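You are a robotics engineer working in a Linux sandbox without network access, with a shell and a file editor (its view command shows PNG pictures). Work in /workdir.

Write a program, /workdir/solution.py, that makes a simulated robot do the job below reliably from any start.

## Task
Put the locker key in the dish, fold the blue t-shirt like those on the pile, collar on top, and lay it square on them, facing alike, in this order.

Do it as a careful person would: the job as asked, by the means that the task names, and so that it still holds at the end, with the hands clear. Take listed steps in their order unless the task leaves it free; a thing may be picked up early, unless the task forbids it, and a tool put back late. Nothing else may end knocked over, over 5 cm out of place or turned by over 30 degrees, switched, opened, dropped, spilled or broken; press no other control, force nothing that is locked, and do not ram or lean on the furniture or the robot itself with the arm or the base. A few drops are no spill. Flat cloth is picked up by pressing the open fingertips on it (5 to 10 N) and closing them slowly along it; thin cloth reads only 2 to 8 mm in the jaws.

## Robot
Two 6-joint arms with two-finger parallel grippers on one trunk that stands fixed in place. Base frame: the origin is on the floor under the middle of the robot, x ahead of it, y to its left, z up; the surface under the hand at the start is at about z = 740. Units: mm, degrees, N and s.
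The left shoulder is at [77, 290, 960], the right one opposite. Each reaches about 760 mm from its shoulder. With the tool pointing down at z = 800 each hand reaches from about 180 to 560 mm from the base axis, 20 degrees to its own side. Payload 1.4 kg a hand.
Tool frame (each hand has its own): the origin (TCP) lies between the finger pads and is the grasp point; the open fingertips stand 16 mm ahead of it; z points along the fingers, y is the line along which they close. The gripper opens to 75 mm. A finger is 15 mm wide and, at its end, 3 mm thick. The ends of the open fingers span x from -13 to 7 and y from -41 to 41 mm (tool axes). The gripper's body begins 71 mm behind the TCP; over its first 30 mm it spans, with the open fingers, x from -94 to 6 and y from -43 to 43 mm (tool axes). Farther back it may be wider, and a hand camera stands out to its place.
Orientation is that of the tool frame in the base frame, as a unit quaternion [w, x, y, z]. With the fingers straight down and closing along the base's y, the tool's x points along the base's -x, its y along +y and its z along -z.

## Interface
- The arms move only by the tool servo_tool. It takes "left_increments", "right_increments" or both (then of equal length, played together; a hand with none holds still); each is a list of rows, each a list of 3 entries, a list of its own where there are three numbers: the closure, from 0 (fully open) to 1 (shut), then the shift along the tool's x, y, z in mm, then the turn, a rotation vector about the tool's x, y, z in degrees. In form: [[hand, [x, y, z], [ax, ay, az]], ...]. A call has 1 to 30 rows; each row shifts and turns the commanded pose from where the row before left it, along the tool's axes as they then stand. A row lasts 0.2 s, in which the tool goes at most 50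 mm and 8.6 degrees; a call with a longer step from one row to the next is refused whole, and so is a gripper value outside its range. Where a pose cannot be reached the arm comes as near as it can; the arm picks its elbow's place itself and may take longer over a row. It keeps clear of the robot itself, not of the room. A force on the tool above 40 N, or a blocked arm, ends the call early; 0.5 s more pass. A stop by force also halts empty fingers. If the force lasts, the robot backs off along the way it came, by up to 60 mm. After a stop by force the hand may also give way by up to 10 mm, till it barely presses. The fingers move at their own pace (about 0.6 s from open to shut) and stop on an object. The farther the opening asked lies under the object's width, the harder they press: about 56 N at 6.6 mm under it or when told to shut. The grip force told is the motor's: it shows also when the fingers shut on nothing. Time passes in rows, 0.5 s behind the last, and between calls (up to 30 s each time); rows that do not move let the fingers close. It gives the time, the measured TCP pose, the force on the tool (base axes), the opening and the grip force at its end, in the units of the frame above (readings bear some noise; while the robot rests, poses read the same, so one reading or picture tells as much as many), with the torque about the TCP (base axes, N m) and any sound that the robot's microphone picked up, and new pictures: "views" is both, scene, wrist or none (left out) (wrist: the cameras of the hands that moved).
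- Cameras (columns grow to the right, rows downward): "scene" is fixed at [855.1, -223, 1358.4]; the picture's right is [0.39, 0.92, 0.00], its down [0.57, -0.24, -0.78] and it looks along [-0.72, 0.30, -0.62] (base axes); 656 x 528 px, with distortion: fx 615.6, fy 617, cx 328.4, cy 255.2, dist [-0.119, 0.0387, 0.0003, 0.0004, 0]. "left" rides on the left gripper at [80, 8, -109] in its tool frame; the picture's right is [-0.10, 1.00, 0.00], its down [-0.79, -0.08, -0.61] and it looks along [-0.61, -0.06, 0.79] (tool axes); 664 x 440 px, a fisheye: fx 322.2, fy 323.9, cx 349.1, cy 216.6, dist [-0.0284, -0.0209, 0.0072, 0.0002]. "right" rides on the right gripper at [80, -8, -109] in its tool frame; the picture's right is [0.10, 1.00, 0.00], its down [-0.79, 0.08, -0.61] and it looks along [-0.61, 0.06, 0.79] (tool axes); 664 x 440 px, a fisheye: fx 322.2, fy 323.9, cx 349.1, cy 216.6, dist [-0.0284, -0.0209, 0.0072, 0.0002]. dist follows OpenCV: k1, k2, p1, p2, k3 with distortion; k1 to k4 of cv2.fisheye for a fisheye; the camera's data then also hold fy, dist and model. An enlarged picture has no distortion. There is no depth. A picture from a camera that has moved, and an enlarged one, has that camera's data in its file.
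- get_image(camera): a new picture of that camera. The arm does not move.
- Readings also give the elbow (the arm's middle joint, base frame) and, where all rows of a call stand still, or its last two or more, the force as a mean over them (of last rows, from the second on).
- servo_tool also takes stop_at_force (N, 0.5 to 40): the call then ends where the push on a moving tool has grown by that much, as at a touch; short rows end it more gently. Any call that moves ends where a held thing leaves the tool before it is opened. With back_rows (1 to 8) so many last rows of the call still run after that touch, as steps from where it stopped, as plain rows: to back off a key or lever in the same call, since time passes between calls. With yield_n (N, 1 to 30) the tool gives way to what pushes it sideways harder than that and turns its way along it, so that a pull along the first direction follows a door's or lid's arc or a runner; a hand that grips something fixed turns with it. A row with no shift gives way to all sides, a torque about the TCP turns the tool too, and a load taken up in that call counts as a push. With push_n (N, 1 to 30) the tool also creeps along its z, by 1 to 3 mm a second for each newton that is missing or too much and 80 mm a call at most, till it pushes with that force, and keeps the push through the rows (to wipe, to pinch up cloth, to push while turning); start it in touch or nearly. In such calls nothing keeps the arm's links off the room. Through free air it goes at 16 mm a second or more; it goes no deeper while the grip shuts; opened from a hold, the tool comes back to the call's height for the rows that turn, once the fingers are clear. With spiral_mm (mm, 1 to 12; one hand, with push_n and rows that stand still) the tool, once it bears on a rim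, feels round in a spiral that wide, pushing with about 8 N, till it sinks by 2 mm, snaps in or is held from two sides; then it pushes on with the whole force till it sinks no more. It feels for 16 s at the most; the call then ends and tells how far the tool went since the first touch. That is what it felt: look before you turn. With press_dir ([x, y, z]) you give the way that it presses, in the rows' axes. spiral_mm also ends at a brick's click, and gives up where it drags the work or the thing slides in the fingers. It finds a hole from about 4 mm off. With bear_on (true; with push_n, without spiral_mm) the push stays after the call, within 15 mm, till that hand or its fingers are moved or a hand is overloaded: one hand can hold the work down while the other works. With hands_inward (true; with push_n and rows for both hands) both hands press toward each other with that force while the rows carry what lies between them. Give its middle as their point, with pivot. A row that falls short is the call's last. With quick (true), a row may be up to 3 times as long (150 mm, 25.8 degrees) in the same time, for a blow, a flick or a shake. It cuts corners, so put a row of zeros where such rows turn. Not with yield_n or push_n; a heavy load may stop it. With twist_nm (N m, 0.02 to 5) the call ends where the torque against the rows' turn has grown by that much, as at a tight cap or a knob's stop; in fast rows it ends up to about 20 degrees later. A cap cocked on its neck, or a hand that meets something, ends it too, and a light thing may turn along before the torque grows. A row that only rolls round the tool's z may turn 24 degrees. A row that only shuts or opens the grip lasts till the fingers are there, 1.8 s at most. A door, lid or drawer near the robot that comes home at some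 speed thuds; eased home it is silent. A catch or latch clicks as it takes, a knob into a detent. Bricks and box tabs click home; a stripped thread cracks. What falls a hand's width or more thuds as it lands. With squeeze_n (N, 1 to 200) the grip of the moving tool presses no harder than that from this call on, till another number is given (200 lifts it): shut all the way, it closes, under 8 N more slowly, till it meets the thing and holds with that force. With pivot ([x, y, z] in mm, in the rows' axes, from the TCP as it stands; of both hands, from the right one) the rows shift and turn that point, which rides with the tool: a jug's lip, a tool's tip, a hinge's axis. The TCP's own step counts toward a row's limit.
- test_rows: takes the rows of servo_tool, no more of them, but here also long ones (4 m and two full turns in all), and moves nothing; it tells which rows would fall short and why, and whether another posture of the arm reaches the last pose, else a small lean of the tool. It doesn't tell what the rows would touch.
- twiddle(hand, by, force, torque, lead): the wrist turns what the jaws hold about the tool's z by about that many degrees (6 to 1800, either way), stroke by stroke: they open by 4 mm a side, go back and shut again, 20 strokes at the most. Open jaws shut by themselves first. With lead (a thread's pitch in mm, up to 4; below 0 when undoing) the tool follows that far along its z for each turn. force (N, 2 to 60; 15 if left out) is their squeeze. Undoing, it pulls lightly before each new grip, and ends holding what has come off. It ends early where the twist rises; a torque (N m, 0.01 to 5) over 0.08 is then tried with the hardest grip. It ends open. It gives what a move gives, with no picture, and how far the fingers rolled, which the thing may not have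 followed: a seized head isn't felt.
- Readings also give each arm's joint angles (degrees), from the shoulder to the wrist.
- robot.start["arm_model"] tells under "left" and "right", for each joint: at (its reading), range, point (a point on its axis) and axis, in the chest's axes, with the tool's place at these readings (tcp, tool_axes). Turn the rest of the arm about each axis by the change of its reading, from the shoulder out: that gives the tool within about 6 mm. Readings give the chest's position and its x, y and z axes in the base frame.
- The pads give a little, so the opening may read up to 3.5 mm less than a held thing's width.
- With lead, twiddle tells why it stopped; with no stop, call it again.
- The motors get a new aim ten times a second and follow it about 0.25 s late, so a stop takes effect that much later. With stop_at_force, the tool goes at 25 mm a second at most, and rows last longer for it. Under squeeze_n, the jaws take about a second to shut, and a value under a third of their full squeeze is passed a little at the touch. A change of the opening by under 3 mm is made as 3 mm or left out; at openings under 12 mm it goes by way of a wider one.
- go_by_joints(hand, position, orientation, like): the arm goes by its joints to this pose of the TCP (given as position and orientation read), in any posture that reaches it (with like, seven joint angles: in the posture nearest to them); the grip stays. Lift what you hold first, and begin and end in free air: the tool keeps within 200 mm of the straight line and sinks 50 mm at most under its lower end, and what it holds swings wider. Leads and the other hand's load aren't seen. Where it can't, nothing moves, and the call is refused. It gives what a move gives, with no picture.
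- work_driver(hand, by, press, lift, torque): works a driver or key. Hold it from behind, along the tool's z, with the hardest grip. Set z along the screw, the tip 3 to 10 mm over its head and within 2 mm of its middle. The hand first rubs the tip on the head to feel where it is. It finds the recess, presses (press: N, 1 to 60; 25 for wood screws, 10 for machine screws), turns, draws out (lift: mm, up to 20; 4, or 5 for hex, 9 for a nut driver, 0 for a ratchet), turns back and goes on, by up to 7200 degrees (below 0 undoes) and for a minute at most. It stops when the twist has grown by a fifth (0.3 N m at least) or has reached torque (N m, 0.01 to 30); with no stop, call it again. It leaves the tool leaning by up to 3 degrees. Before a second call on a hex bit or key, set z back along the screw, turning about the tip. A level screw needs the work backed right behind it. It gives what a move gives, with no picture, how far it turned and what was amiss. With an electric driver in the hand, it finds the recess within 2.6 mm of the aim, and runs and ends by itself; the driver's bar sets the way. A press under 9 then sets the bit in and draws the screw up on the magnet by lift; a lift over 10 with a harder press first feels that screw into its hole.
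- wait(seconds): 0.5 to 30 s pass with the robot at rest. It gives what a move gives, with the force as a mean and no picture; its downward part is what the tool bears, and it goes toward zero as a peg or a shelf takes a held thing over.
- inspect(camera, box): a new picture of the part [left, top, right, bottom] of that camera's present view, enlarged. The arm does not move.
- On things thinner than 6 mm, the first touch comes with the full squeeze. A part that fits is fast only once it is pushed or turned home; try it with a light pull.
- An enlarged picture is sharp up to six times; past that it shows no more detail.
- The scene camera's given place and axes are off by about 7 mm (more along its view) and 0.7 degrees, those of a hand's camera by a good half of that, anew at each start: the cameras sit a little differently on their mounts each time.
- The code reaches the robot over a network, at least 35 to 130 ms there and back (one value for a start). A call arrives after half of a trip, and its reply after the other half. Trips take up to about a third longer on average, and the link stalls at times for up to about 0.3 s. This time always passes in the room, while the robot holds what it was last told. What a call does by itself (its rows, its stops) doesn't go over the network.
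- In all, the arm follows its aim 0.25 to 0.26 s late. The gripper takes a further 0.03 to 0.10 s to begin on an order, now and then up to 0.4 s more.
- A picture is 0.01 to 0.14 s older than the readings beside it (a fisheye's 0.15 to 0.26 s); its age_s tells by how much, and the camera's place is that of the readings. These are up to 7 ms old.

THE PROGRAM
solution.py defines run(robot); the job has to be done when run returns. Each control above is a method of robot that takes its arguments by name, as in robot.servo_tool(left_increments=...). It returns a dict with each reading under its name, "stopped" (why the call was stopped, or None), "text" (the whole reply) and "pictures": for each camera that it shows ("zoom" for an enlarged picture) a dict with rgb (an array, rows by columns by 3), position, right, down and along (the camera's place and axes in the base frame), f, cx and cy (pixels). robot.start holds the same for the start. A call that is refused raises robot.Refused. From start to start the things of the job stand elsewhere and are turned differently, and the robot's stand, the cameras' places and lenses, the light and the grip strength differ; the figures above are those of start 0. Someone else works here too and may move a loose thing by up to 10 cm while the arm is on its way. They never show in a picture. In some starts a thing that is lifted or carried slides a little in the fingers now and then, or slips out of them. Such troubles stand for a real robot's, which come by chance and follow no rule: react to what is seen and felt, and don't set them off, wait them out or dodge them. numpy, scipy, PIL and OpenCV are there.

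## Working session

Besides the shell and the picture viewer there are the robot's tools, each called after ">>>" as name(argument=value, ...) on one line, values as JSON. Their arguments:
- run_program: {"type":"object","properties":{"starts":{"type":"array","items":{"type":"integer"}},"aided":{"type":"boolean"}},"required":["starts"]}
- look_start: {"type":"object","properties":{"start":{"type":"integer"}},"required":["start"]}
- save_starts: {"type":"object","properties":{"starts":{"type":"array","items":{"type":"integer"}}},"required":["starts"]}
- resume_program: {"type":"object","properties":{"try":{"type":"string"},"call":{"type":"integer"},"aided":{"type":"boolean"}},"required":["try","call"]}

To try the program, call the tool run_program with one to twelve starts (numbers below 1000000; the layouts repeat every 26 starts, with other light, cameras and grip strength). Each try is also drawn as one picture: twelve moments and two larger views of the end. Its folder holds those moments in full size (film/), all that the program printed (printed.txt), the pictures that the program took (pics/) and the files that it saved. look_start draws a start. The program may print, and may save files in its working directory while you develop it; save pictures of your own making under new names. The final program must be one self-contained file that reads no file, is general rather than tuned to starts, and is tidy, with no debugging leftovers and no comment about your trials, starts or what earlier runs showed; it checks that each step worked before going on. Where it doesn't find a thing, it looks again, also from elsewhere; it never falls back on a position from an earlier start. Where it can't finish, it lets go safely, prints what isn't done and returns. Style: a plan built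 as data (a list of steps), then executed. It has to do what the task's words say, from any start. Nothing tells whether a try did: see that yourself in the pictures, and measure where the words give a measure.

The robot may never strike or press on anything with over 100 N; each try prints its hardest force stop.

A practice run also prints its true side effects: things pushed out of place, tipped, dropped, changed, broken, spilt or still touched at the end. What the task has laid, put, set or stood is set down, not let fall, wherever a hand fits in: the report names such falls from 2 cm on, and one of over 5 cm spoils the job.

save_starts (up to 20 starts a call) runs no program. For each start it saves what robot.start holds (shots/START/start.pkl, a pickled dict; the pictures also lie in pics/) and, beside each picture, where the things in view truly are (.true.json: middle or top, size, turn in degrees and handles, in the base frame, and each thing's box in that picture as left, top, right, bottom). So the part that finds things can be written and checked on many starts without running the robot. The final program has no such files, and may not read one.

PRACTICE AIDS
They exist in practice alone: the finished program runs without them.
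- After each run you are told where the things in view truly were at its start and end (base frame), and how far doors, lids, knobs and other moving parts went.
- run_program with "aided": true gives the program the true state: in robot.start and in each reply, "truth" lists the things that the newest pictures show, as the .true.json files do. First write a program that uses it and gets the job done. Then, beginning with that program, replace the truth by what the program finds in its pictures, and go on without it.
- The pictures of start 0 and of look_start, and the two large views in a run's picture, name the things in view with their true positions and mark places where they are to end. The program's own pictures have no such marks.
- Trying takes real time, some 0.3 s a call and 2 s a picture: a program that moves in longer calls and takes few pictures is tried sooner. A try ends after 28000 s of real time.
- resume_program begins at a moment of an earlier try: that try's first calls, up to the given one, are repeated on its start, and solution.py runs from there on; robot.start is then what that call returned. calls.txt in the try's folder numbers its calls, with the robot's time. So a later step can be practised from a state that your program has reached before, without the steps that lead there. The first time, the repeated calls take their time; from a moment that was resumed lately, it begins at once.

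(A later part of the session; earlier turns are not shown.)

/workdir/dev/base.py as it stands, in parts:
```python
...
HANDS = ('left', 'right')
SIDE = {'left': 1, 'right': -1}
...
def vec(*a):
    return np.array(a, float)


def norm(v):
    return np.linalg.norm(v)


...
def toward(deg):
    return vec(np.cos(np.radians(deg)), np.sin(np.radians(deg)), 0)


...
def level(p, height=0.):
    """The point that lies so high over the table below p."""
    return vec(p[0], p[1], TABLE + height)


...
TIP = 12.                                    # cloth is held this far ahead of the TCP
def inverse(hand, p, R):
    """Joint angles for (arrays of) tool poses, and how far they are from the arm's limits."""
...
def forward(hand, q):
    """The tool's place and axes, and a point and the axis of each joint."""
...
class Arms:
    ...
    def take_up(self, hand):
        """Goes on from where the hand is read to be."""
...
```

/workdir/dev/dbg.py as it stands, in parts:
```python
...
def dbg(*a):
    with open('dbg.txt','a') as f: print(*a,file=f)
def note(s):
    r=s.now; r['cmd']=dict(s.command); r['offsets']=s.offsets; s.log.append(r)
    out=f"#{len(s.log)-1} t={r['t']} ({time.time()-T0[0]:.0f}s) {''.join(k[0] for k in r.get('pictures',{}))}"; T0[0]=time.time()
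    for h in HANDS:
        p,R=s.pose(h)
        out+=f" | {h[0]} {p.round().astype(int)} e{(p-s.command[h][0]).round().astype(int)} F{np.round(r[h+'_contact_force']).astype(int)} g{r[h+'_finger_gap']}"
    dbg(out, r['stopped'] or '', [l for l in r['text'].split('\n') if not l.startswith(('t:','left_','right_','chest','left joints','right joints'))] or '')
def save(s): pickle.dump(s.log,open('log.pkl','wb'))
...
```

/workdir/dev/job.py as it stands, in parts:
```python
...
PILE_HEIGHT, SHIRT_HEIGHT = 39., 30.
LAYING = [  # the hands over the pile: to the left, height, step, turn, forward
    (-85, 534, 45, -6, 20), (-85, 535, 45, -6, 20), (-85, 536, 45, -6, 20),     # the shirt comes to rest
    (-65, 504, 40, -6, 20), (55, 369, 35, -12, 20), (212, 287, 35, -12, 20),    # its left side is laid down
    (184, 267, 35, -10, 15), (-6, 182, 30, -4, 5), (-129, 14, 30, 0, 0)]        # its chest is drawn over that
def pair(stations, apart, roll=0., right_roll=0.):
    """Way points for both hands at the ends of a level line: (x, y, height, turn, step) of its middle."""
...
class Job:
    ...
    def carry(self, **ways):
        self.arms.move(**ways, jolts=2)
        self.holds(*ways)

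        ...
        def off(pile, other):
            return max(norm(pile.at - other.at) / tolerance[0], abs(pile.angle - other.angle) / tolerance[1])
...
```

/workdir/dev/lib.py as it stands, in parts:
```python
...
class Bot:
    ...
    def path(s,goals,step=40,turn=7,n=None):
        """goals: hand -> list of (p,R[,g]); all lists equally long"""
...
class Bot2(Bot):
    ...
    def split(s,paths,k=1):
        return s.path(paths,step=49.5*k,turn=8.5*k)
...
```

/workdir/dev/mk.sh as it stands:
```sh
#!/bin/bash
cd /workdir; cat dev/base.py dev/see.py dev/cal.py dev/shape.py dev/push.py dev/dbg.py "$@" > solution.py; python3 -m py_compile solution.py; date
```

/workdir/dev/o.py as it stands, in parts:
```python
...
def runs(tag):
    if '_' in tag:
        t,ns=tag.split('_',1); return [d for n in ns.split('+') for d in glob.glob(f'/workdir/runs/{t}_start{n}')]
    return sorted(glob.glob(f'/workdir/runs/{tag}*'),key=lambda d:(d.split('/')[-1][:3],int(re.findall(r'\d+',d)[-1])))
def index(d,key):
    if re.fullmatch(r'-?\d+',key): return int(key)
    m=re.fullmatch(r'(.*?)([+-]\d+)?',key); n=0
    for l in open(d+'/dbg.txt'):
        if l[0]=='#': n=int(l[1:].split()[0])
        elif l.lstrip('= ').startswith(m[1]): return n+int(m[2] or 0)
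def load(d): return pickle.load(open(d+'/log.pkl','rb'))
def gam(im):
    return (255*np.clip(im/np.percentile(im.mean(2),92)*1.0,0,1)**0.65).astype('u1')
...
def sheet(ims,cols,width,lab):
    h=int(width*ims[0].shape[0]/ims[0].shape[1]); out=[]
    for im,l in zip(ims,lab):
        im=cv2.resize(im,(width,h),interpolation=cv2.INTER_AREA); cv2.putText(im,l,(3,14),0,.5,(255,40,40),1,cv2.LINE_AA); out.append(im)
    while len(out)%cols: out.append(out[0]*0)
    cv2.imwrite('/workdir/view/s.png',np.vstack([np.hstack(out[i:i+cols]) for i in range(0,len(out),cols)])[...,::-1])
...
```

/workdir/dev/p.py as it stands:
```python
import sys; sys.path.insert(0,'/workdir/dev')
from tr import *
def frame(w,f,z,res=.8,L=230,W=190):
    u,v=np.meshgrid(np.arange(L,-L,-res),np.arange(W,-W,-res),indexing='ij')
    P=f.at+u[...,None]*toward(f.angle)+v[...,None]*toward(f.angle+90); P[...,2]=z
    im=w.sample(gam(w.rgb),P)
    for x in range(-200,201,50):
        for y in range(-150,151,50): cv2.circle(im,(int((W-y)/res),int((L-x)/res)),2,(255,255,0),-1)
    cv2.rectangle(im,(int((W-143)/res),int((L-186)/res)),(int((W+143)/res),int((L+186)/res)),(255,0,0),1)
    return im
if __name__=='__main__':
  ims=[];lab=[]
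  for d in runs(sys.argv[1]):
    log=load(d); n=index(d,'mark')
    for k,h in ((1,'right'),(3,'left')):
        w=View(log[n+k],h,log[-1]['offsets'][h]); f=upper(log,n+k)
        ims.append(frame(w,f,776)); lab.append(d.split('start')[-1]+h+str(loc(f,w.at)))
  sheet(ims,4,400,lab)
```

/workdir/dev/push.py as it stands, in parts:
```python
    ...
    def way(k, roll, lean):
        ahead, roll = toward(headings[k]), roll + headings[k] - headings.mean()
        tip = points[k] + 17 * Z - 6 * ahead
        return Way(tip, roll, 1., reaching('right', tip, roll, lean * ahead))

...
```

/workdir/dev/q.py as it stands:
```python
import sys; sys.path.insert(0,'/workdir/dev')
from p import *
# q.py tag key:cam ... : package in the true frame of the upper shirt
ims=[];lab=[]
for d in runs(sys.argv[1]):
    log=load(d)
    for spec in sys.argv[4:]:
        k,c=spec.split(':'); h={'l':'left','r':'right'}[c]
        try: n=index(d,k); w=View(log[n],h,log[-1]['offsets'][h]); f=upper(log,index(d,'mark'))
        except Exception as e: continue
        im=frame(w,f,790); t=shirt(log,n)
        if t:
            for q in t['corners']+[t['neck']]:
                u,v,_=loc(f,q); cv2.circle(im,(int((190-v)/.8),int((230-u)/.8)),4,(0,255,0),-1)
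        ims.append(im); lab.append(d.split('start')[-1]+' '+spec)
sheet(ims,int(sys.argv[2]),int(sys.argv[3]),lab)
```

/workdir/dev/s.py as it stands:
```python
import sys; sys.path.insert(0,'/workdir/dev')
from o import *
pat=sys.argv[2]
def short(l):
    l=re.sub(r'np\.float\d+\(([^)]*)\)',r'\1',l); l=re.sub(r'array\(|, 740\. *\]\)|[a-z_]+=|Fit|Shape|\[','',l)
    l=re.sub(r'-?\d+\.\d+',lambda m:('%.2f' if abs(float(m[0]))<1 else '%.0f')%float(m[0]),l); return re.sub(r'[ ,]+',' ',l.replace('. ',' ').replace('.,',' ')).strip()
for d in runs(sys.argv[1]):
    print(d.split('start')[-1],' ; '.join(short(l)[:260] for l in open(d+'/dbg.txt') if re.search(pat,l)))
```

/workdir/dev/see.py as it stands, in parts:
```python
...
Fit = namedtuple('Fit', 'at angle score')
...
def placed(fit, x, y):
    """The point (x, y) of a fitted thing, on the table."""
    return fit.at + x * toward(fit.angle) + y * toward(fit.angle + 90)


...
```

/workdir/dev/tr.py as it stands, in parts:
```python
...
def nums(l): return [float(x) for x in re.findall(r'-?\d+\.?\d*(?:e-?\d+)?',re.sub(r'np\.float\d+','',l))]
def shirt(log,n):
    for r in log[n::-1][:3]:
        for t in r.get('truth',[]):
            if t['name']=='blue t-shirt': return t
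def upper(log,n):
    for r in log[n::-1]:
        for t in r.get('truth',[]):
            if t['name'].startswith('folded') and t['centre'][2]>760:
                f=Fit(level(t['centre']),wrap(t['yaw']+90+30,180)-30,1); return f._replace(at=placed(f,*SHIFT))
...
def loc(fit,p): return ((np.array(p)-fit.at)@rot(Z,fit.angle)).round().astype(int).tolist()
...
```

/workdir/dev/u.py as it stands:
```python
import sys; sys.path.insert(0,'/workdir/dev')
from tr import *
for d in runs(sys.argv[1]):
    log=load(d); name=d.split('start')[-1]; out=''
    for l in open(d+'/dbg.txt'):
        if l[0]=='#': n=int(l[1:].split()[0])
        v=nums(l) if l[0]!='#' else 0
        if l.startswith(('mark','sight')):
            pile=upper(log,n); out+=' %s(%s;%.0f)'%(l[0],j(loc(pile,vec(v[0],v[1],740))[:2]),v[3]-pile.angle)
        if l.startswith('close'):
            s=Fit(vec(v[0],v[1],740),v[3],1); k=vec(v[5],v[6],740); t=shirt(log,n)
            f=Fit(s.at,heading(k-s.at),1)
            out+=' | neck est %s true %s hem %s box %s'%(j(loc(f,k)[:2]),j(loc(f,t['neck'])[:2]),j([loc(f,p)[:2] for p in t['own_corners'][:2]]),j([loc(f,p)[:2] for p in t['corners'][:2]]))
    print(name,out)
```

>>> run_program(starts=[625,652,680,707,734,762,790,818,846,873,902,929], aided=true)

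```text
start 625: the program ran to its end; ended at 368 s after 144 calls; force stops 0; side effects: none; picture: runs/027_start625/film.png
truly, at the start (base frame, mm): locker key middle [396.0, -120.0, 748.0], turned 91.0 degrees; dish top [476.0, 432.0, 744.0], turned -119.0 degrees; blue t-shirt middle [567.0, 16.0, 755.0], its own corners (two of the hem, then the upper outer ends) [[748.0, 304.0, 742.0], [387.0, 276.0, 742.0], [472.0, 12.0, 741.0], [661.0, 31.0, 741.0]], the middle of its top edge [553.0, -71.0, 772.0], 39% lying open; dish middle [476.0, 432.0, 752.0], turned -119.0 degrees
truly, at the end (base frame, mm): locker key middle [466.0, 430.0, 752.0], turned 166.0 degrees; dish top [470.0, 436.0, 744.0], turned -120.0 degrees; blue t-shirt middle [531.0, -425.0, 792.0], its own corners (two of the hem, then the upper outer ends) [[602.0, -463.0, 792.0], [628.0, -585.0, 794.0], [587.0, -433.0, 792.0], [588.0, -473.0, 780.0]], the middle of its top edge [712.0, -479.0, 781.0], 30% lying open
Done.

start 652: the program ran to its end; ended at 360 s after 132 calls; force stops 0; side effects: none; picture: runs/027_start652/film.png
truly, at the start (base frame, mm): locker key middle [317.0, -45.0, 748.0], turned 85.0 degrees; dish top [401.0, 455.0, 744.0], turned -107.0 degrees; blue t-shirt middle [467.0, 66.0, 755.0], its own corners (two of the hem, then the upper outer ends) [[648.0, 354.0, 742.0], [287.0, 326.0, 742.0], [372.0, 62.0, 741.0], [561.0, 81.0, 741.0]], the middle of its top edge [453.0, -21.0, 772.0], 39% lying open; dish middle [401.0, 455.0, 752.0], turned -107.0 degrees
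truly, at the end (base frame, mm): locker key middle [404.0, 458.0, 752.0], turned 169.0 degrees; dish top [401.0, 461.0, 744.0], turned -108.0 degrees; blue t-shirt middle [466.0, -373.0, 793.0], its own corners (two of the hem, then the upper outer ends) [[585.0, -362.0, 781.0], [606.0, -458.0, 781.0], [503.0, -352.0, 792.0], [543.0, -406.0, 783.0]], the middle of its top edge [643.0, -372.0, 781.0], 28% lying open
Done.

start 680: the program ran to its end; ended at 380 s after 137 calls; force stops 0; side effects: none; picture: runs/027_start680/film.png
truly, at the start (base frame, mm): locker key middle [389.0, -299.0, 748.0], turned 89.0 degrees; dish top [459.0, 266.0, 744.0], turned -112.0 degrees; blue t-shirt middle [517.0, -84.0, 755.0], its own corners (two of the hem, then the upper outer ends) [[698.0, 204.0, 742.0], [337.0, 176.0, 742.0], [422.0, -88.0, 741.0], [611.0, -69.0, 741.0]], the middle of its top edge [503.0, -171.0, 772.0], 39% lying open; dish middle [459.0, 266.0, 752.0], turned -112.0 degrees
truly, at the end (base frame, mm): locker key middle [457.0, 268.0, 752.0], turned 137.0 degrees; dish top [463.0, 271.0, 744.0], turned -111.0 degrees; blue t-shirt middle [526.0, -551.0, 794.0], its own corners (two of the hem, then the upper outer ends) [[620.0, -574.0, 790.0], [654.0, -593.0, 781.0], [576.0, -512.0, 801.0], [616.0, -555.0, 789.0]], the middle of its top edge [705.0, -534.0, 781.0], 28% lying open
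Done.

start 707: the program ran to its end; ended at 413 s after 156 calls; force stops 0; side effects: none; picture: runs/027_start707/film.png
truly, at the start (base frame, mm): locker key middle [374.0, -308.0, 748.0], turned 45.0 degrees; dish top [470.0, 252.0, 744.0], turned -90.0 degrees; blue t-shirt middle [517.0, -84.0, 755.0], its own corners (two of the hem, then the upper outer ends) [[698.0, 204.0, 742.0], [337.0, 176.0, 742.0], [422.0, -88.0, 741.0], [611.0, -69.0, 741.0]], the middle of its top edge [503.0, -171.0, 772.0], 39% lying open; dish middle [470.0, 252.0, 752.0], turned -90.0 degrees; folded blue t-shirt middle [537.0, -522.0, 769.0], turned -89.0 degrees; folded blue t-shirt middle [555.0, -529.0, 749.0], turned -92.0 degrees
truly, at the end (base frame, mm): locker key middle [477.0, 260.0, 752.0], turned 135.0 degrees; dish top [475.0, 260.0, 744.0], turned -89.0 degrees; blue t-shirt middle [537.0, -537.0, 791.0], its own corners (two of the hem, then the upper outer ends) [[658.0, -537.0, 781.0], [669.0, -663.0, 781.0], [576.0, -524.0, 789.0], [589.0, -563.0, 780.0]], the middle of its top edge [718.0, -556.0, 781.0], 29% lying open
Done.

start 734: the program ran to its end; ended at 382 s after 142 calls; force stops 1, the hardest at 40 N; side effects: none; picture: runs/027_start734/film.png
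truly, at the start (base frame, mm): locker key middle [361.0, -160.0, 748.0], turned 70.0 degrees; dish top [474.0, 393.0, 744.0], turned -54.0 degrees; blue t-shirt middle [517.0, 16.0, 755.0], its own corners (two of the hem, then the upper outer ends) [[698.0, 304.0, 742.0], [337.0, 276.0, 742.0], [422.0, 12.0, 741.0], [611.0, 31.0, 741.0]], the middle of its top edge [503.0, -71.0, 772.0], 39% lying open; dish middle [474.0, 393.0, 752.0], turned -54.0 degrees; folded blue t-shirt middle [624.0, -412.0, 769.0], turned -84.0 degrees; folded blue t-shirt middle [640.0, -413.0, 749.0], turned -87.0 degrees
truly, at the end (base frame, mm): locker key middle [467.0, 409.0, 752.0], turned 151.0 degrees; dish top [467.0, 405.0, 744.0], turned -54.0 degrees; blue t-shirt middle [598.0, -414.0, 793.0], its own corners (two of the hem, then the upper outer ends) [[755.0, -363.0, 781.0], [754.0, -476.0, 781.0], [624.0, -388.0, 792.0], [636.0, -410.0, 781.0]], the middle of its top edge [763.0, -393.0, 787.0], 28% lying open
Could not put the pile back: the arm stopped: stopped in row 6 (right hand): the force on the tool passed its limit at 40 N (the readings are from after the stop); the commanded pose is now the measured one.
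Done.

start 762: the program ran to its end; ended at 365 s after 128 calls; force stops 0; side effects: none; picture: runs/027_start762/film.png
truly, at the start (base frame, mm): locker key middle [373.0, -114.0, 748.0], turned 94.0 degrees; dish top [476.0, 399.0, 744.0], turned -116.0 degrees; blue t-shirt middle [517.0, 16.0, 755.0], its own corners (two of the hem, then the upper outer ends) [[698.0, 304.0, 742.0], [337.0, 276.0, 742.0], [422.0, 12.0, 741.0], [611.0, 31.0, 741.0]], the middle of its top edge [503.0, -71.0, 772.0], 39% lying open; dish middle [476.0, 399.0, 752.0], turned -116.0 degrees; folded blue t-shirt middle [537.0, -429.0, 769.0], turned -88.0 degrees; folded blue t-shirt middle [555.0, -435.0, 749.0], turned -91.0 degrees
truly, at the end (base frame, mm): locker key middle [473.0, 408.0, 752.0], turned 161.0 degrees; dish top [476.0, 407.0, 744.0], turned -116.0 degrees; blue t-shirt middle [542.0, -409.0, 792.0], its own corners (two of the hem, then the upper outer ends) [[658.0, -401.0, 781.0], [643.0, -532.0, 784.0], [591.0, -398.0, 788.0], [589.0, -430.0, 780.0]], the middle of its top edge [721.0, -465.0, 781.0], 31% lying open
Done.

start 790: the program ran to its end; ended at 352 s after 129 calls; force stops 0; side effects: none; picture: runs/027_start790/film.png
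truly, at the start (base frame, mm): locker key middle [404.0, -329.0, 748.0], turned 101.0 degrees; dish top [443.0, 231.0, 744.0], turned -91.0 degrees; blue t-shirt middle [517.0, -134.0, 755.0], its own corners (two of the hem, then the upper outer ends) [[698.0, 154.0, 742.0], [337.0, 126.0, 742.0], [422.0, -138.0, 741.0], [611.0, -119.0, 741.0]], the middle of its top edge [503.0, -221.0, 772.0], 39% lying open; dish middle [443.0, 231.0, 752.0], turned -91.0 degrees; folded blue t-shirt middle [556.0, -585.0, 769.0], turned -98.0 degrees; folded blue t-shirt middle [570.0, -596.0, 749.0], turned -101.0 degrees
truly, at the end (base frame, mm): locker key middle [446.0, 248.0, 752.0], turned -147.0 degrees; dish top [447.0, 243.0, 744.0], turned -90.0 degrees; blue t-shirt middle [529.0, -586.0, 792.0], its own corners (two of the hem, then the upper outer ends) [[649.0, -581.0, 781.0], [683.0, -673.0, 781.0], [556.0, -555.0, 791.0], [588.0, -593.0, 786.0]], the middle of its top edge [702.0, -604.0, 785.0], 29% lying open
Done.

start 818: the program ran to its end; ended at 379 s after 135 calls; force stops 0; side effects: none; picture: runs/027_start818/film.png
truly, at the start (base frame, mm): locker key middle [392.0, -179.0, 748.0], turned 34.0 degrees; dish top [454.0, 433.0, 744.0], turned -121.0 degrees; blue t-shirt middle [517.0, 16.0, 755.0], its own corners (two of the hem, then the upper outer ends) [[698.0, 304.0, 742.0], [337.0, 276.0, 742.0], [422.0, 12.0, 741.0], [611.0, 31.0, 741.0]], the middle of its top edge [503.0, -71.0, 772.0], 39% lying open; folded blue t-shirt middle [514.0, -426.0, 769.0], turned -82.0 degrees; folded blue t-shirt middle [530.0, -423.0, 749.0], turned -84.0 degrees; dish middle [454.0, 433.0, 752.0], turned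 -121.0 degrees
truly, at the end (base frame, mm): locker key middle [439.0, 433.0, 752.0], turned 153.0 degrees; dish top [449.0, 439.0, 744.0], turned -123.0 degrees; blue t-shirt middle [509.0, -412.0, 792.0], its own corners (two of the hem, then the upper outer ends) [[621.0, -427.0, 781.0], [668.0, -540.0, 783.0], [531.0, -392.0, 797.0], [586.0, -435.0, 788.0]], the middle of its top edge [686.0, -425.0, 781.0], 29% lying open
Done.

start 846: the program ran to its end; ended at 387 s after 142 calls; force stops 0; side effects: none; picture: runs/027_start846/film.png
truly, at the start (base frame, mm): locker key middle [284.0, -292.0, 748.0], turned 101.0 degrees; dish top [279.0, 343.0, 744.0], turned -88.0 degrees; blue t-shirt middle [417.0, -84.0, 755.0], its own corners (two of the hem, then the upper outer ends) [[598.0, 204.0, 742.0], [237.0, 176.0, 742.0], [322.0, -88.0, 741.0], [511.0, -69.0, 741.0]], the middle of its top edge [403.0, -171.0, 772.0], 39% lying open; dish middle [279.0, 343.0, 752.0], turned -88.0 degrees
truly, at the end (base frame, mm): locker key middle [279.0, 339.0, 752.0], turned -126.0 degrees; dish top [279.0, 341.0, 744.0], turned -90.0 degrees; blue t-shirt middle [497.0, -542.0, 792.0], its own corners (two of the hem, then the upper outer ends) [[609.0, -566.0, 786.0], [614.0, -660.0, 781.0], [541.0, -532.0, 798.0], [551.0, -572.0, 780.0]], the middle of its top edge [671.0, -595.0, 781.0], 30% lying open
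Done.

start 873: the program ran to its end; ended at 502 s after 187 calls; force stops 1, the hardest at 40 N; side effects: none; picture: runs/027_start873/film.png
truly, at the start (base frame, mm): locker key middle [269.0, -183.0, 748.0], turned 41.0 degrees; dish top [319.0, 377.0, 744.0], turned -122.0 degrees; blue t-shirt middle [417.0, 16.0, 755.0], its own corners (two of the hem, then the upper outer ends) [[598.0, 304.0, 742.0], [237.0, 276.0, 742.0], [322.0, 12.0, 741.0], [511.0, 31.0, 741.0]], the middle of its top edge [403.0, -71.0, 772.0], 39% lying open; dish middle [319.0, 377.0, 752.0], turned -122.0 degrees
truly, at the end (base frame, mm): locker key middle [321.0, 384.0, 752.0], turned 138.0 degrees; dish top [317.0, 381.0, 744.0], turned -123.0 degrees; blue t-shirt middle [472.0, -464.0, 790.0], its own corners (two of the hem, then the upper outer ends) [[591.0, -446.0, 781.0], [589.0, -537.0, 783.0], [481.0, -446.0, 785.0], [545.0, -459.0, 784.0]], the middle of its top edge [631.0, -451.0, 783.0], 29% lying open
Could not put the pile back: the arm stopped: stopped in row 6 (right hand): the force on the tool passed its limit at 40 N (the readings are from after the stop); the commanded pose is now the measured one.
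Done.

start 902: the program ran to its end; ended at 350 s after 126 calls; force stops 0; side effects: none; picture: runs/027_start902/film.png
truly, at the start (base frame, mm): locker key middle [302.0, -183.0, 748.0], turned 50.0 degrees; dish top [321.0, 424.0, 744.0], turned -95.0 degrees; blue t-shirt middle [467.0, 16.0, 755.0], its own corners (two of the hem, then the upper outer ends) [[648.0, 304.0, 742.0], [287.0, 276.0, 742.0], [372.0, 12.0, 741.0], [561.0, 31.0, 741.0]], the middle of its top edge [453.0, -71.0, 772.0], 39% lying open; dish middle [321.0, 424.0, 752.0], turned -95.0 degrees
truly, at the end (base frame, mm): locker key middle [313.0, 420.0, 752.0], turned 160.0 degrees; dish top [318.0, 424.0, 744.0], turned -96.0 degrees; blue t-shirt middle [534.0, -392.0, 795.0], its own corners (two of the hem, then the upper outer ends) [[624.0, -439.0, 781.0], [683.0, -492.0, 781.0], [588.0, -379.0, 791.0], [592.0, -434.0, 780.0]], the middle of its top edge [717.0, -405.0, 781.0], 28% lying open
Done.

start 929: the program ran to its end; ended at 398 s after 144 calls; force stops 0; side effects: none; picture: runs/027_start929/film.png
truly, at the start (base frame, mm): locker key middle [304.0, -68.0, 748.0], turned 62.0 degrees; dish top [342.0, 449.0, 744.0], turned -121.0 degrees; blue t-shirt middle [467.0, 66.0, 755.0], its own corners (two of the hem, then the upper outer ends) [[648.0, 354.0, 742.0], [287.0, 326.0, 742.0], [372.0, 62.0, 741.0], [561.0, 81.0, 741.0]], the middle of its top edge [453.0, -21.0, 772.0], 39% lying open; dish middle [342.0, 449.0, 752.0], turned -121.0 degrees
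truly, at the end (base frame, mm): locker key middle [341.0, 446.0, 752.0], turned 167.0 degrees; dish top [341.0, 450.0, 744.0], turned -121.0 degrees; blue t-shirt middle [466.0, -405.0, 790.0], its own corners (two of the hem, then the upper outer ends) [[570.0, -394.0, 784.0], [587.0, -520.0, 785.0], [530.0, -382.0, 788.0], [545.0, -445.0, 780.0]], the middle of its top edge [654.0, -417.0, 781.0], 31% lying open
Done.
```

```bash
cd /workdir; python3 dev/s.py 027 '^(TROUBLE|reach|laid|drawn|label)'; sed -i "s/if l.startswith('laid'): pile=None/if l.startswith('laid '): pile=None/" dev/tr.py; python3 dev/tr.py 027 f; python3 dev/q.py 027 8 245 laid0:r 'laid :r'
```

```text
625 reach 128 185 -10 ; laid0 11 ; drawn 14 0.60 2] 15 ; laid 73 161 183 159 ] ; label (50 -0.90 0 ]) 1 1)
652 reach 131 181 -7 ; laid0 14 ; drawn 17 -2 -2] 18 ; laid 71 155 179 156] ; label (43 4 0 ]) 2 1)
680 reach 130 186 -7 ; laid0 13 ; drawn 9 3 0.40] 17 ; laid 77 150 180 147] ; label (31 -0.50 0 ]) 2 1)
707 reach 128 184 -6 ; laid0 11 ; drawn 11 3 2] 15 ; laid 72 150 179 159] ; label (45 -2 0 ]) 1 1)
734 reach 120 196 -8 ; laid0 8 ; drawn 8 2 0.90] 12 ; laid 75 154 169 168] ; label (61 3 0 ]) -0.44 1) ; TROUBLE the arm stopped: stopped in row 6 (right hand): the force on the tool passed its limit at 40 N (the readings are from after the stop); the commanded pose is now the measured one
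762 reach 132 186 -10 ; laid0 15 ; drawn 9 0.40 0.10] 19 ; laid 76 152 188 175] ; label (34 9 0 ]) 4 1)
790 reach 115 205 -11 ; laid0 8 ; drawn 3 3 -1] 12 ; laid 73 154 167 158] ; label (51 9 0 ]) 0.79 1)
818 reach 128 191 -9 ; laid0 12 ; drawn 10 1 0.90] 16 ; laid 74 153 184 158] ; label (41 2 0 ]) 5 1)
846 reach 130 185 -7 ; laid0 13 ; drawn 14 -2 0.40] 17 ; laid 74 161 181 162] ; label (37 9 0 ]) 5 1)
873 reach 144 178 -3 ; laid0 24 ; drawn 24 -5 -0.60] 28 ; laid 72 162 194 166] ; label (37 14 0 ]) 10 1) ; TROUBLE the arm stopped: stopped in row 6 (right hand): the force on the tool passed its limit at 40 N (the readings are from after the stop); the commanded pose is now the measured one
902 reach 124 187 -10 ; laid0 8 ; drawn 3 0.80 -2] 12 ; laid 76 159 179 155] ; label (46 4 0 ]) 3 1)
929 reach 132 185 -9 ; laid0 15 ; drawn 17 4 2] 19 ; laid 71 157 192 155] ; label (40 -1 0 ]) 1 1)
625 laid0 -195,130 -163,-142 142,-134 140,141 | neck 154,-6,41 | top 49 hem 48,105
625 laid -202,122 -163,-143 142,-143 140,141 | neck 160,-5,41 | top 50 hem 48,107
652 laid0 -168,121 -172,-134 144,-138 146,144 | neck 155,-7,41 | top 52 hem 101,119
652 laid -168,122 -172,-134 144,-143 151,140 | neck 160,-7,41 | top 52 hem 102,121
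680 laid0 -174,109 -150,-138 148,-135 157,133 | neck 158,2,41 | top 46 hem 75,106
680 laid -173,110 -150,-138 148,-139 157,132 | neck 162,1,41 | top 46 hem 76,107
707 laid0 -182,126 -164,-134 148,-133 147,152 | neck 161,-5,41 | top 44 hem 104,124
707 laid -182,126 -164,-134 149,-139 147,153 | neck 164,-3,41 | top 44 hem 104,125
734 laid0 -142,150 -175,-127 148,-133 154,138 | neck 146,-4,47 | top 57 hem 142,124
734 laid -142,150 -175,-127 148,-133 153,138 | neck 146,-3,47 | top 57 hem 143,124
762 laid0 -155,146 -168,-130 153,-146 148,138 | neck 169,-7,41 | top 56 hem 97,115
762 laid -154,146 -169,-130 152,-148 150,139 | neck 173,-7,41 | top 56 hem 97,116
790 laid0 -183,135 -164,-139 142,-134 130,143 | neck 149,-21,48 | top 49 hem 96,130
790 laid -182,134 -164,-139 142,-135 136,139 | neck 150,-21,46 | top 49 hem 97,131
818 laid0 -167,125 -162,-132 147,-132 151,147 | neck 158,-10,41 | top 48 hem 98,146
818 laid -166,125 -162,-132 148,-133 152,147 | neck 163,-10,41 | top 49 hem 98,146
846 laid0 -170,131 -175,-136 136,-152 150,140 | neck 158,-12,41 | top 53 hem 96,121
846 laid -169,131 -175,-136 135,-154 150,140 | neck 162,-12,41 | top 54 hem 95,122
873 laid0 -158,126 -199,-139 134,-136 160,129 | neck 129,-18,41 | top 61 hem 97,82
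873 laid -156,125 -199,-138 145,-127 162,127 | neck 135,-20,42 | top 62 hem 98,82
902 laid0 -182,111 -164,-135 136,-141 138,134 | neck 149,-2,41 | top 53 hem 62,123
902 laid -182,111 -171,-129 137,-141 138,133 | neck 153,-1,41 | top 53 hem 63,126
929 laid0 -193,120 -173,-143 148,-140 156,147 | neck 164,-11,41 | top 43 hem 85,106
929 laid -192,120 -173,-142 146,-149 156,148 | neck 167,-11,42 | top 43 hem 85,107
```

View /workdir/view/s.png

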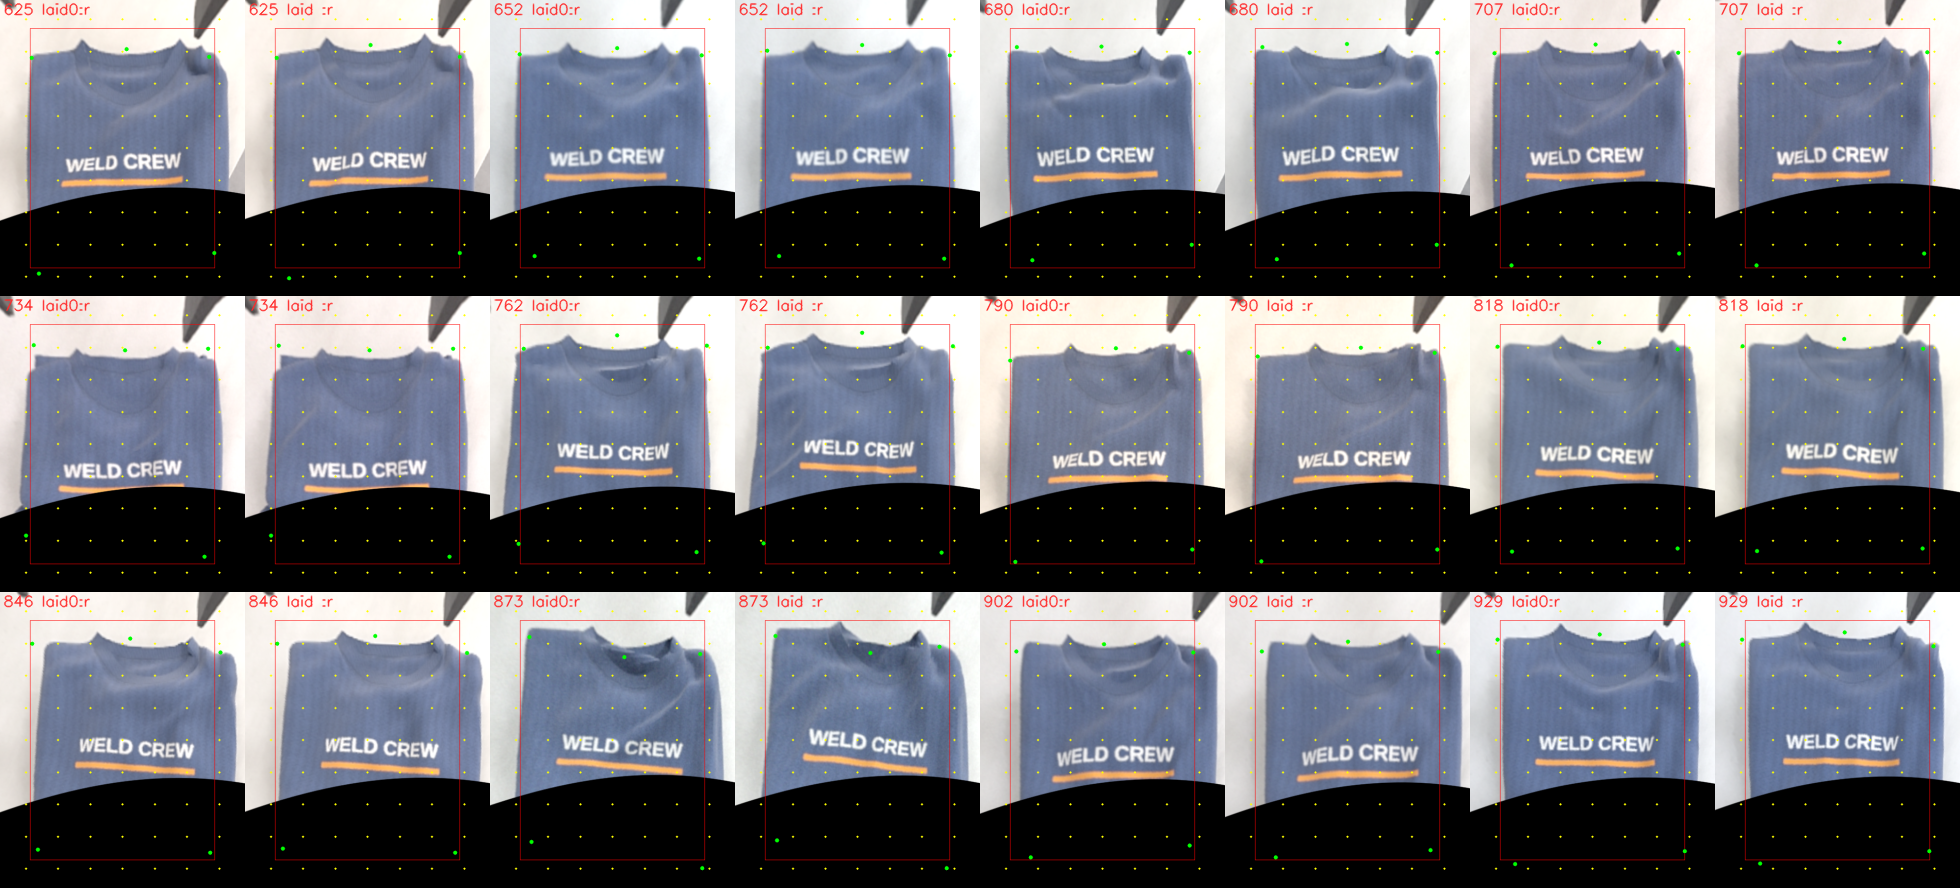

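```bash
cd /workdir; python3 dev/s.py 027 '^(flat|half)'; python3 dev/u.py 027 | sed 's/ m(.*|//'; python3 dev/q.py 027 6 320 'label:r'; for n in 734 873; do grep -B7 -m1 TROUBLE runs/027_start$n/dbg.txt | head -7 | cut -c1-210; done
```

```text
625 flat (600 120 5 176) {'left': 260 'right': 204} ; half (473 122 -9 167) -3 0.83 129
652 flat (600 130 7 173) {'left': 254 'right': 199} ; half (454 113 -9 168) -5 0.82 128
680 flat (598 157 8 167) {'left': 239 'right': 215} ; half (444 119 -7 171) -7 0.90 128
707 flat (592 140 6 160) {'left': 240 'right': 215} ; half (457 119 -7 172) -3 0.89 125
734 flat (599 149 7 163) {'left': 240 'right': 228} ; half (448 123 -7 170) -7 0.88 121
762 flat (600 153 5 158) {'left': 244 'right': 217} ; half (455 118 -9 168) -6 0.86 133
790 flat (609 144 7 173) {'left': 248 'right': 219} ; half (453 122 -10 171) -5 0.85 117
818 flat (598 127 6 170) {'left': 253 'right': 202} ; half (455 112 -11 170) -4 0.86 129
846 flat (619 137 6 166) {'left': 248 'right': 217} ; half (446 122 -8 170) -5 0.87 128
873 flat (623 161 8 172) {'left': 258 'right': 213} ; half (465 119 -7 166) -4 0.87 139
902 flat (600 132 6 157) {'left': 249 'right': 230} ; half (460 120 -9 167) -5 0.88 126
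929 flat (600 151 7 167) {'left': 241 'right': 220} ; half (464 120 -8 166) -5 0.87 134
625  neck est 206,0 true 213,11 hem 73,309 166,-132 box -169,239 -106,-237
652  neck est 205,0 true 211,-2 hem 152,278 183,-192 box -128,257 -126,-222
680  neck est 210,0 true 220,1 hem 187,244 152,-172 box -112,255 -120,-220
707  neck est 212,0 true 213,-1 hem 125,252 180,-204 box -143,249 -128,-241
734  neck est 213,0 true 220,1 hem 195,267 210,-202 box -120,240 -101,-239
762  neck est 216,0 true 229,4 hem 138,277 192,-175 box -138,237 -106,-245
790  neck est 212,0 true 213,2 hem 135,293 231,-177 box -149,235 -101,-243
818  neck est 209,0 true 221,5 hem 88,300 220,-154 box -147,259 -104,-217
846  neck est 209,0 true 227,17 hem 175,273 200,-193 box -113,257 -111,-216
873  neck est 215,0 true 221,-8 hem 153,272 148,-199 box -121,267 -141,-213
902  neck est 213,0 true 223,14 hem 149,301 216,-168 box -142,248 -98,-235
929  neck est 210,0 true 215,9 hem 93,276 170,-178 box -162,239 -117,-247
pile (array([ 596.9, -382.1,  740. ]), np.float64(2.7966646197709224)) None
#107 t=302.3 (3s) r | l [ 305  436 1261] e[1 2 1] F[ 1  0 -1] g75.1 | r [ 334 -298 1319] e[0 2 0] F[-1  0 -3] g74.7  
pile (array([ 596.9, -382.1,  740. ]), np.float64(2.7966646197709224)) Fit(at=array([ 543. , -360.7,  740. ]), angle=np.float64(-6.775854858829462), score=np.float64(157.29409824015613))
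at (array([ 604.1, -365.2,  740. ]), np.float64(-7.21913496706199)) (array([ 607. , -404.5,  740. ]), np.float64(5.842058726865105))
push [-72. 136. -90.  45.] 2.2412790863962213 79.4566810967245 [ 1.  -7.6  0. ]
#108 t=308.7 (6s)  | l [ 305  436 1261] e[1 2 1] F[ 1 -1 -1] g75.1 | r [ 552 -176  784] e[-2 -1  5] F[-9 -3  2] g0.0  
#109 t=310.3 (2s)  | l [ 305  436 1262] e[1 2 1] F[0 0 1] g75.1 | r [ 556 -174  757] e[13  1 23] F[-1  0 -1] g0.0 stopped in row 6 (right hand): the force on the tool passed its limit at 40 N (the readings are 
#113 t=335.2 (6s)  | l [ 299  427 1256] e[-1  1  2] F[ 1 -1 -1] g72.5 | r [ 362 -233 1199] e[ 1 -1 -4] F[ 1 -2 -3] g48.9  
#114 t=339.9 (4s) r | l [ 299  427 1256] e[-1  1  2] F[ 0 -1 -1] g72.5 | r [ 338 -199 1338] e[-1 -1  0] F[2 0 1] g75.0  
pile (array([ 461.8, -473.5,  740. ]), np.float64(5.197131013566803)) Fit(at=array([ 442.3, -486.5,  740. ]), angle=np.float64(-12.861897753028316), score=np.float64(158.13862456360584))
at (array([ 481.7, -481.2,  740. ]), np.float64(-2.648329936155747)) (array([ 470.2, -430.3,  740. ]), np.float64(17.17946815119467))
push [ -17. -136.   90.   77.] 0.6932190041804731 -92.4468473127953 [8.1 1.7 0. ]
#115 t=344.7 (4s)  | l [ 299  427 1256] e[-1  1  2] F[ 0 -1 -1] g72.5 | r [ 467 -671  794] e[ 1 -2  9] F[-7  7  1] g0.0  
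#116 t=346.4 (5s)  | l [ 299  427 1256] e[-1  1  2] F[0 1 0] g72.5 | r [ 467 -669  764] e[11 -6 27] F[-5  6  1] g0.0 stopped in row 6 (right hand): the force on the tool passed its limit at 40 N (the readings a
```

View /workdir/view/s.png

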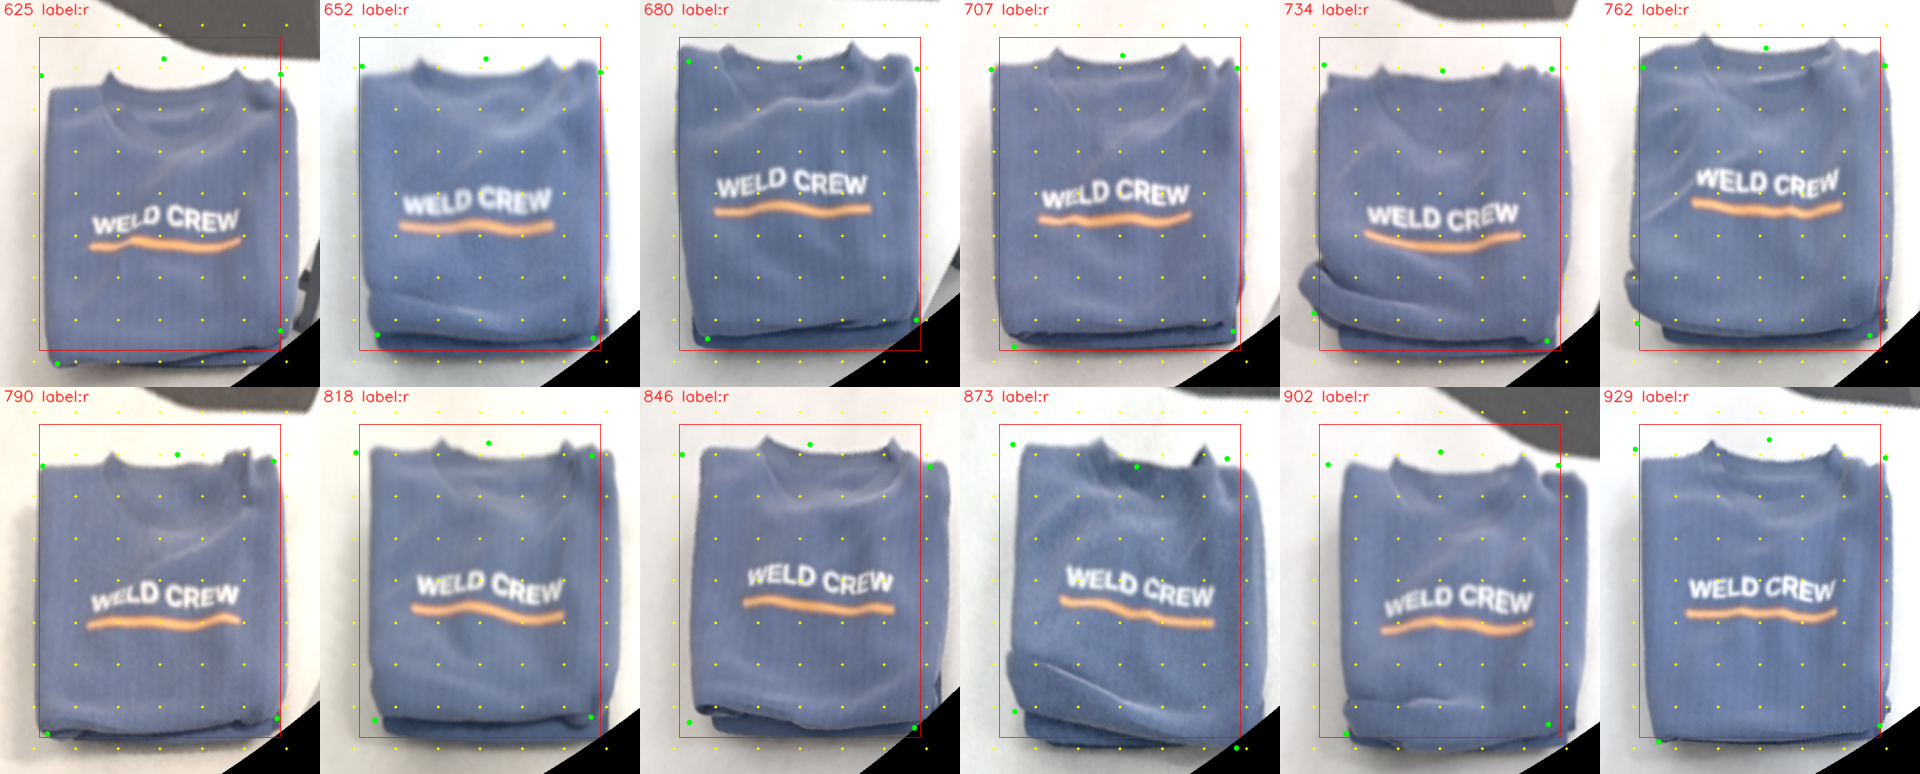

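```bash
cd /workdir; cat > dev/mkres.py <<'E'
import sys; sys.path.insert(0,'/workdir/dev')
from tr import *
def info(d):
    log=load(d); L=open(d+'/dbg.txt').read().split('\n'); n=0; sights=[]
    for l in L:
        if l[:1]=='#': n=int(l[1:].split()[0])
        if l.startswith('mark'): m=nums(l)
        if l.startswith('sight'): sights.append(nums(l))
        if l.startswith('reach'): back,front,_=nums(l)
        if l.startswith('gaps'): g=n
    ang=np.mean([m[3]]+[s[3] for s in sights]); ahead=min(165,front-22,412-2*back)
    piles={h:(s[0]+47*np.cos(np.radians(ang)),s[1]+47*np.sin(np.radians(ang))) for h,s in zip(('right','left'),sights)}
    r=log[g+1]; off=r['offsets']
    def tip(r,h):
        p,R=forward(h,inverse(h,*r['cmd'][h])[0]+off[h])[:2]; return p+TIP*R[:,2]
    apart=norm(tip(r,'left')-tip(r,'right'))
    call=[l.split()[0] for l in open(d+'/calls.txt') if abs(float(l.split()[1])-r['t'])<.06][0]
    f=upper(log,index(d,'mark'))
    return dict(call=int(call),ang=float(ang),piles={h:[float(x) for x in v] for h,v in piles.items()},along=(ahead-198)/2+1,apart=float(apart),off={h:v.round(3).tolist() for h,v in off.items()},
       cmd={h:[r['cmd'][h][0].round(2).tolist(),r['cmd'][h][1].round(5).tolist()] for h in HANDS},true=[*f.at.round(1).tolist(),float(f.angle)],cam=loc(f,log[0]['pictures']['scene']['position']))
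if __name__=='__main__':
    for d in runs(sys.argv[1]):
        i=info(d)
        if len(sys.argv)>2: open('/workdir/dev/res.py','w').write('\nRES=%r\n'%i)
        print(d[-3:],i['call'],i['cam'],round(i['apart']))
E
python3 dev/mkres.py 027_652+734+762+873+902+818
```

```text
652 68 [-192, 596, 706] 276
734 64 [685, -107, 893] 288
762 64 [263, -50, 871] 286
873 70 [-525, 434, 887] 273
902 64 [-578, 584, 850] 291
818 68 [238, 69, 890] 282
```

```bash
cd /workdir; python3 dev/mkres.py 027_873 w; cat > dev/e13.py <<'E'

V={}
def vary(): pass
def run(robot):
    j=Job(robot); a=j.arms
    a.offsets={h:np.array(v) for h,v in RES['off'].items()}
    for h in HANDS:
        a.take_up(h); p,R=(np.array(v) for v in RES['cmd'][h]); R=Rot.from_matrix(R).as_matrix(); a.command[h]=(p,R)
        p,R=forward(h,inverse(h,p,R)[0]+a.offsets[h])[:2]; a.way[h]=a.way[h]._replace(tip=p+TIP*R[:,2])
    piles={h:Fit(level(v),RES['ang'],1) for h,v in RES['piles'].items()}
    c=robot.get_image(camera='scene')['pictures']['scene']; A=np.c_[c['right'],c['down'],c['along']]
    def shot(tag,top):
        P=np.array([placed(piles['left'],x,y)+z*Z for x in (-210,190) for y in (-170,170) for z in (0,top)]); d=(P-c['position'])@A
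        q=d[:,:2]/d[:,2:]*c['f']+[c['cx'],c['cy']]; m=(q.min(0)+q.max(0))/2; r=np.ptp(q,axis=0).max()/2
        box=np.clip(np.r_[m-r,m+r],0,[c['rgb'].shape[1],c['rgb'].shape[0]]*2).astype(int).tolist()
        r=robot.inspect(camera='scene',box=box); r={**a.now,**r}; a.now=r; note(a); dbg('shot',tag)
    def path(P,tilt=0,more=0):
        ways={h:pair([(*placed(pile,RES['along']+shift,across)[:2],z+PILE_HEIGHT+SIDE[h]*tilt/2*(z>20),pile.angle+90+turn,step) for across,z,step,turn,shift in P],RES['apart']+more,-90)[h] for h,pile in piles.items()}
        for h in HANDS: ways[h][-1]=ways[h][-1]._replace(lean=30*toward(piles[h].angle+90))
        return ways
    try:
        for k,(tag,P,tilt,more) in enumerate(EXP):
            w=path(P,tilt,more)
            j.carry(**{h:v[:3] for h,v in w.items()})
            if k in WATCH:
                for i in range(3,len(P)-1):
                    j.carry(**{h:v[i] for h,v in w.items()}); shot('%s.%d'%(tag,i),P[i][1]*.6)
                j.carry(**{h:v[-1] for h,v in w.items()})
            else: j.carry(**{h:v[3:] for h,v in w.items()})
            shot(tag,70)
            if k<len(EXP)-1: j.carry(**{h:[v._replace(step=45) for v in v] for h,v in path([(-20,230,45,-4,10),(40,350,45,-4,10),(-85,534,45,-6,20),(-85,535,45,-6,20)]).items()})
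    finally: save(a)
CUR=LAYING
def shifted(P,s): return [(*p[:4],x) for p,x in zip(P,s)]
ARC=CUR[:6]+[(150,274,35,-10,16),(40,250,35,-7,11),(-55,185,35,-4,6),(-108,100,30,-2,2),CUR[-1]]
WATCH=[0]
EXP=[('cur',CUR,0,0),('arc',ARC,0,0),('noshift',shifted(CUR,[0]*9),0,0),('arc noshift',shifted(ARC,[0]*11),0,0),('A low',CUR,-16,0),('A high',CUR,16,0),('noturn',[(*p[:3],0,p[4]) for p in CUR],0,0)]
E
cat > dev/sh.py <<'E'
import sys; sys.path.insert(0,'/workdir/dev')
from tr import *
exec(open('/workdir/dev/res.py').read())
d=runs(sys.argv[1])[0]; log=load(d); ims=[];lab=[]; f=Fit(vec(*RES['true'][:3]),RES['true'][3],1)
for l in open(d+'/dbg.txt'):
    if l[0]=='#': n=int(l[1:].split()[0])
    if l.startswith('shot'):
        ims.append(cv2.resize(gam(log[n]['pictures']['zoom']['rgb']),(500,400))); lab.append(l[5:-1]); t=shirt(log,n)
        if t and '.' not in l: print(l[5:-1],j([loc(f,p)[:2] for p in t['corners']]),'| neck',j(loc(f,t['neck'])),'| top',int(t['top_z']-779),'hem',j([loc(f,p)[0] for p in t['own_corners'][:2]]))
sheet(ims,int(sys.argv[2]),int(sys.argv[3]),lab)
E
dev/mk.sh dev/job.py dev/res.py dev/e13.py
```

```text
873 70 [-525, 434, 887] 273
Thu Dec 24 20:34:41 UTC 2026
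```

>>> resume_program(try="027_start873", call=70, aided=true)

```text
start 873: the program ran to its end; ended at 331 s after 42 calls; force stops 0; side effects: crew pile was pushed out of place; crew tee is still touched; picture: runs/028_start873/film.png
truly, at the start (base frame, mm): locker key middle [269.0, -183.0, 748.0], turned 41.0 degrees; dish top [319.0, 377.0, 744.0], turned -122.0 degrees; blue t-shirt middle [417.0, 16.0, 755.0], its own corners (two of the hem, then the upper outer ends) [[598.0, 304.0, 742.0], [237.0, 276.0, 742.0], [322.0, 12.0, 741.0], [511.0, 31.0, 741.0]], the middle of its top edge [403.0, -71.0, 772.0], 39% lying open; dish middle [319.0, 377.0, 752.0], turned -122.0 degrees
truly, at the end (base frame, mm): locker key middle [315.0, 477.0, 752.0], turned 138.0 degrees; dish top [312.0, 474.0, 744.0], turned -122.0 degrees; blue t-shirt middle [504.0, -345.0, 792.0], its own corners (two of the hem, then the upper outer ends) [[549.0, -456.0, 789.0], [472.0, -481.0, 781.0], [532.0, -355.0, 792.0], [524.0, -452.0, 783.0]], the middle of its top edge [561.0, -513.0, 781.0], 29% lying open; folded blue t-shirt middle [503.0, -375.0, 749.0], turned -151.0 degrees; folded blue t-shirt middle [513.0, -361.0, 769.0], turned -154.0 degrees
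```

```bash
cd /workdir; python3 dev/sh.py 028 4 450
```

```text
cur -165,126 -203,-133 136,-131 163,126 | neck 145,-23,41 | top 55 hem 98,86
arc -159,130 -182,-158 128,-141 167,113 | neck 132,-50,41 | top 53 hem 94,80
noshift -175,130 -201,-128 130,-141 154,138 | neck 147,-22,41 | top 53 hem 80,88
arc noshift -178,130 -174,-163 129,-142 150,129 | neck 126,-43,41 | top 48 hem 72,80
A low -155,132 -199,-130 131,-143 168,136 | neck 157,-31,41 | top 48 hem 110,90
A high -171,139 -199,-130 132,-128 166,132 | neck 154,-22,41 | top 47 hem 77,86
noturn -177,119 -196,-127 129,-137 168,130 | neck 158,-23,41 | top 47 hem 101,90
```

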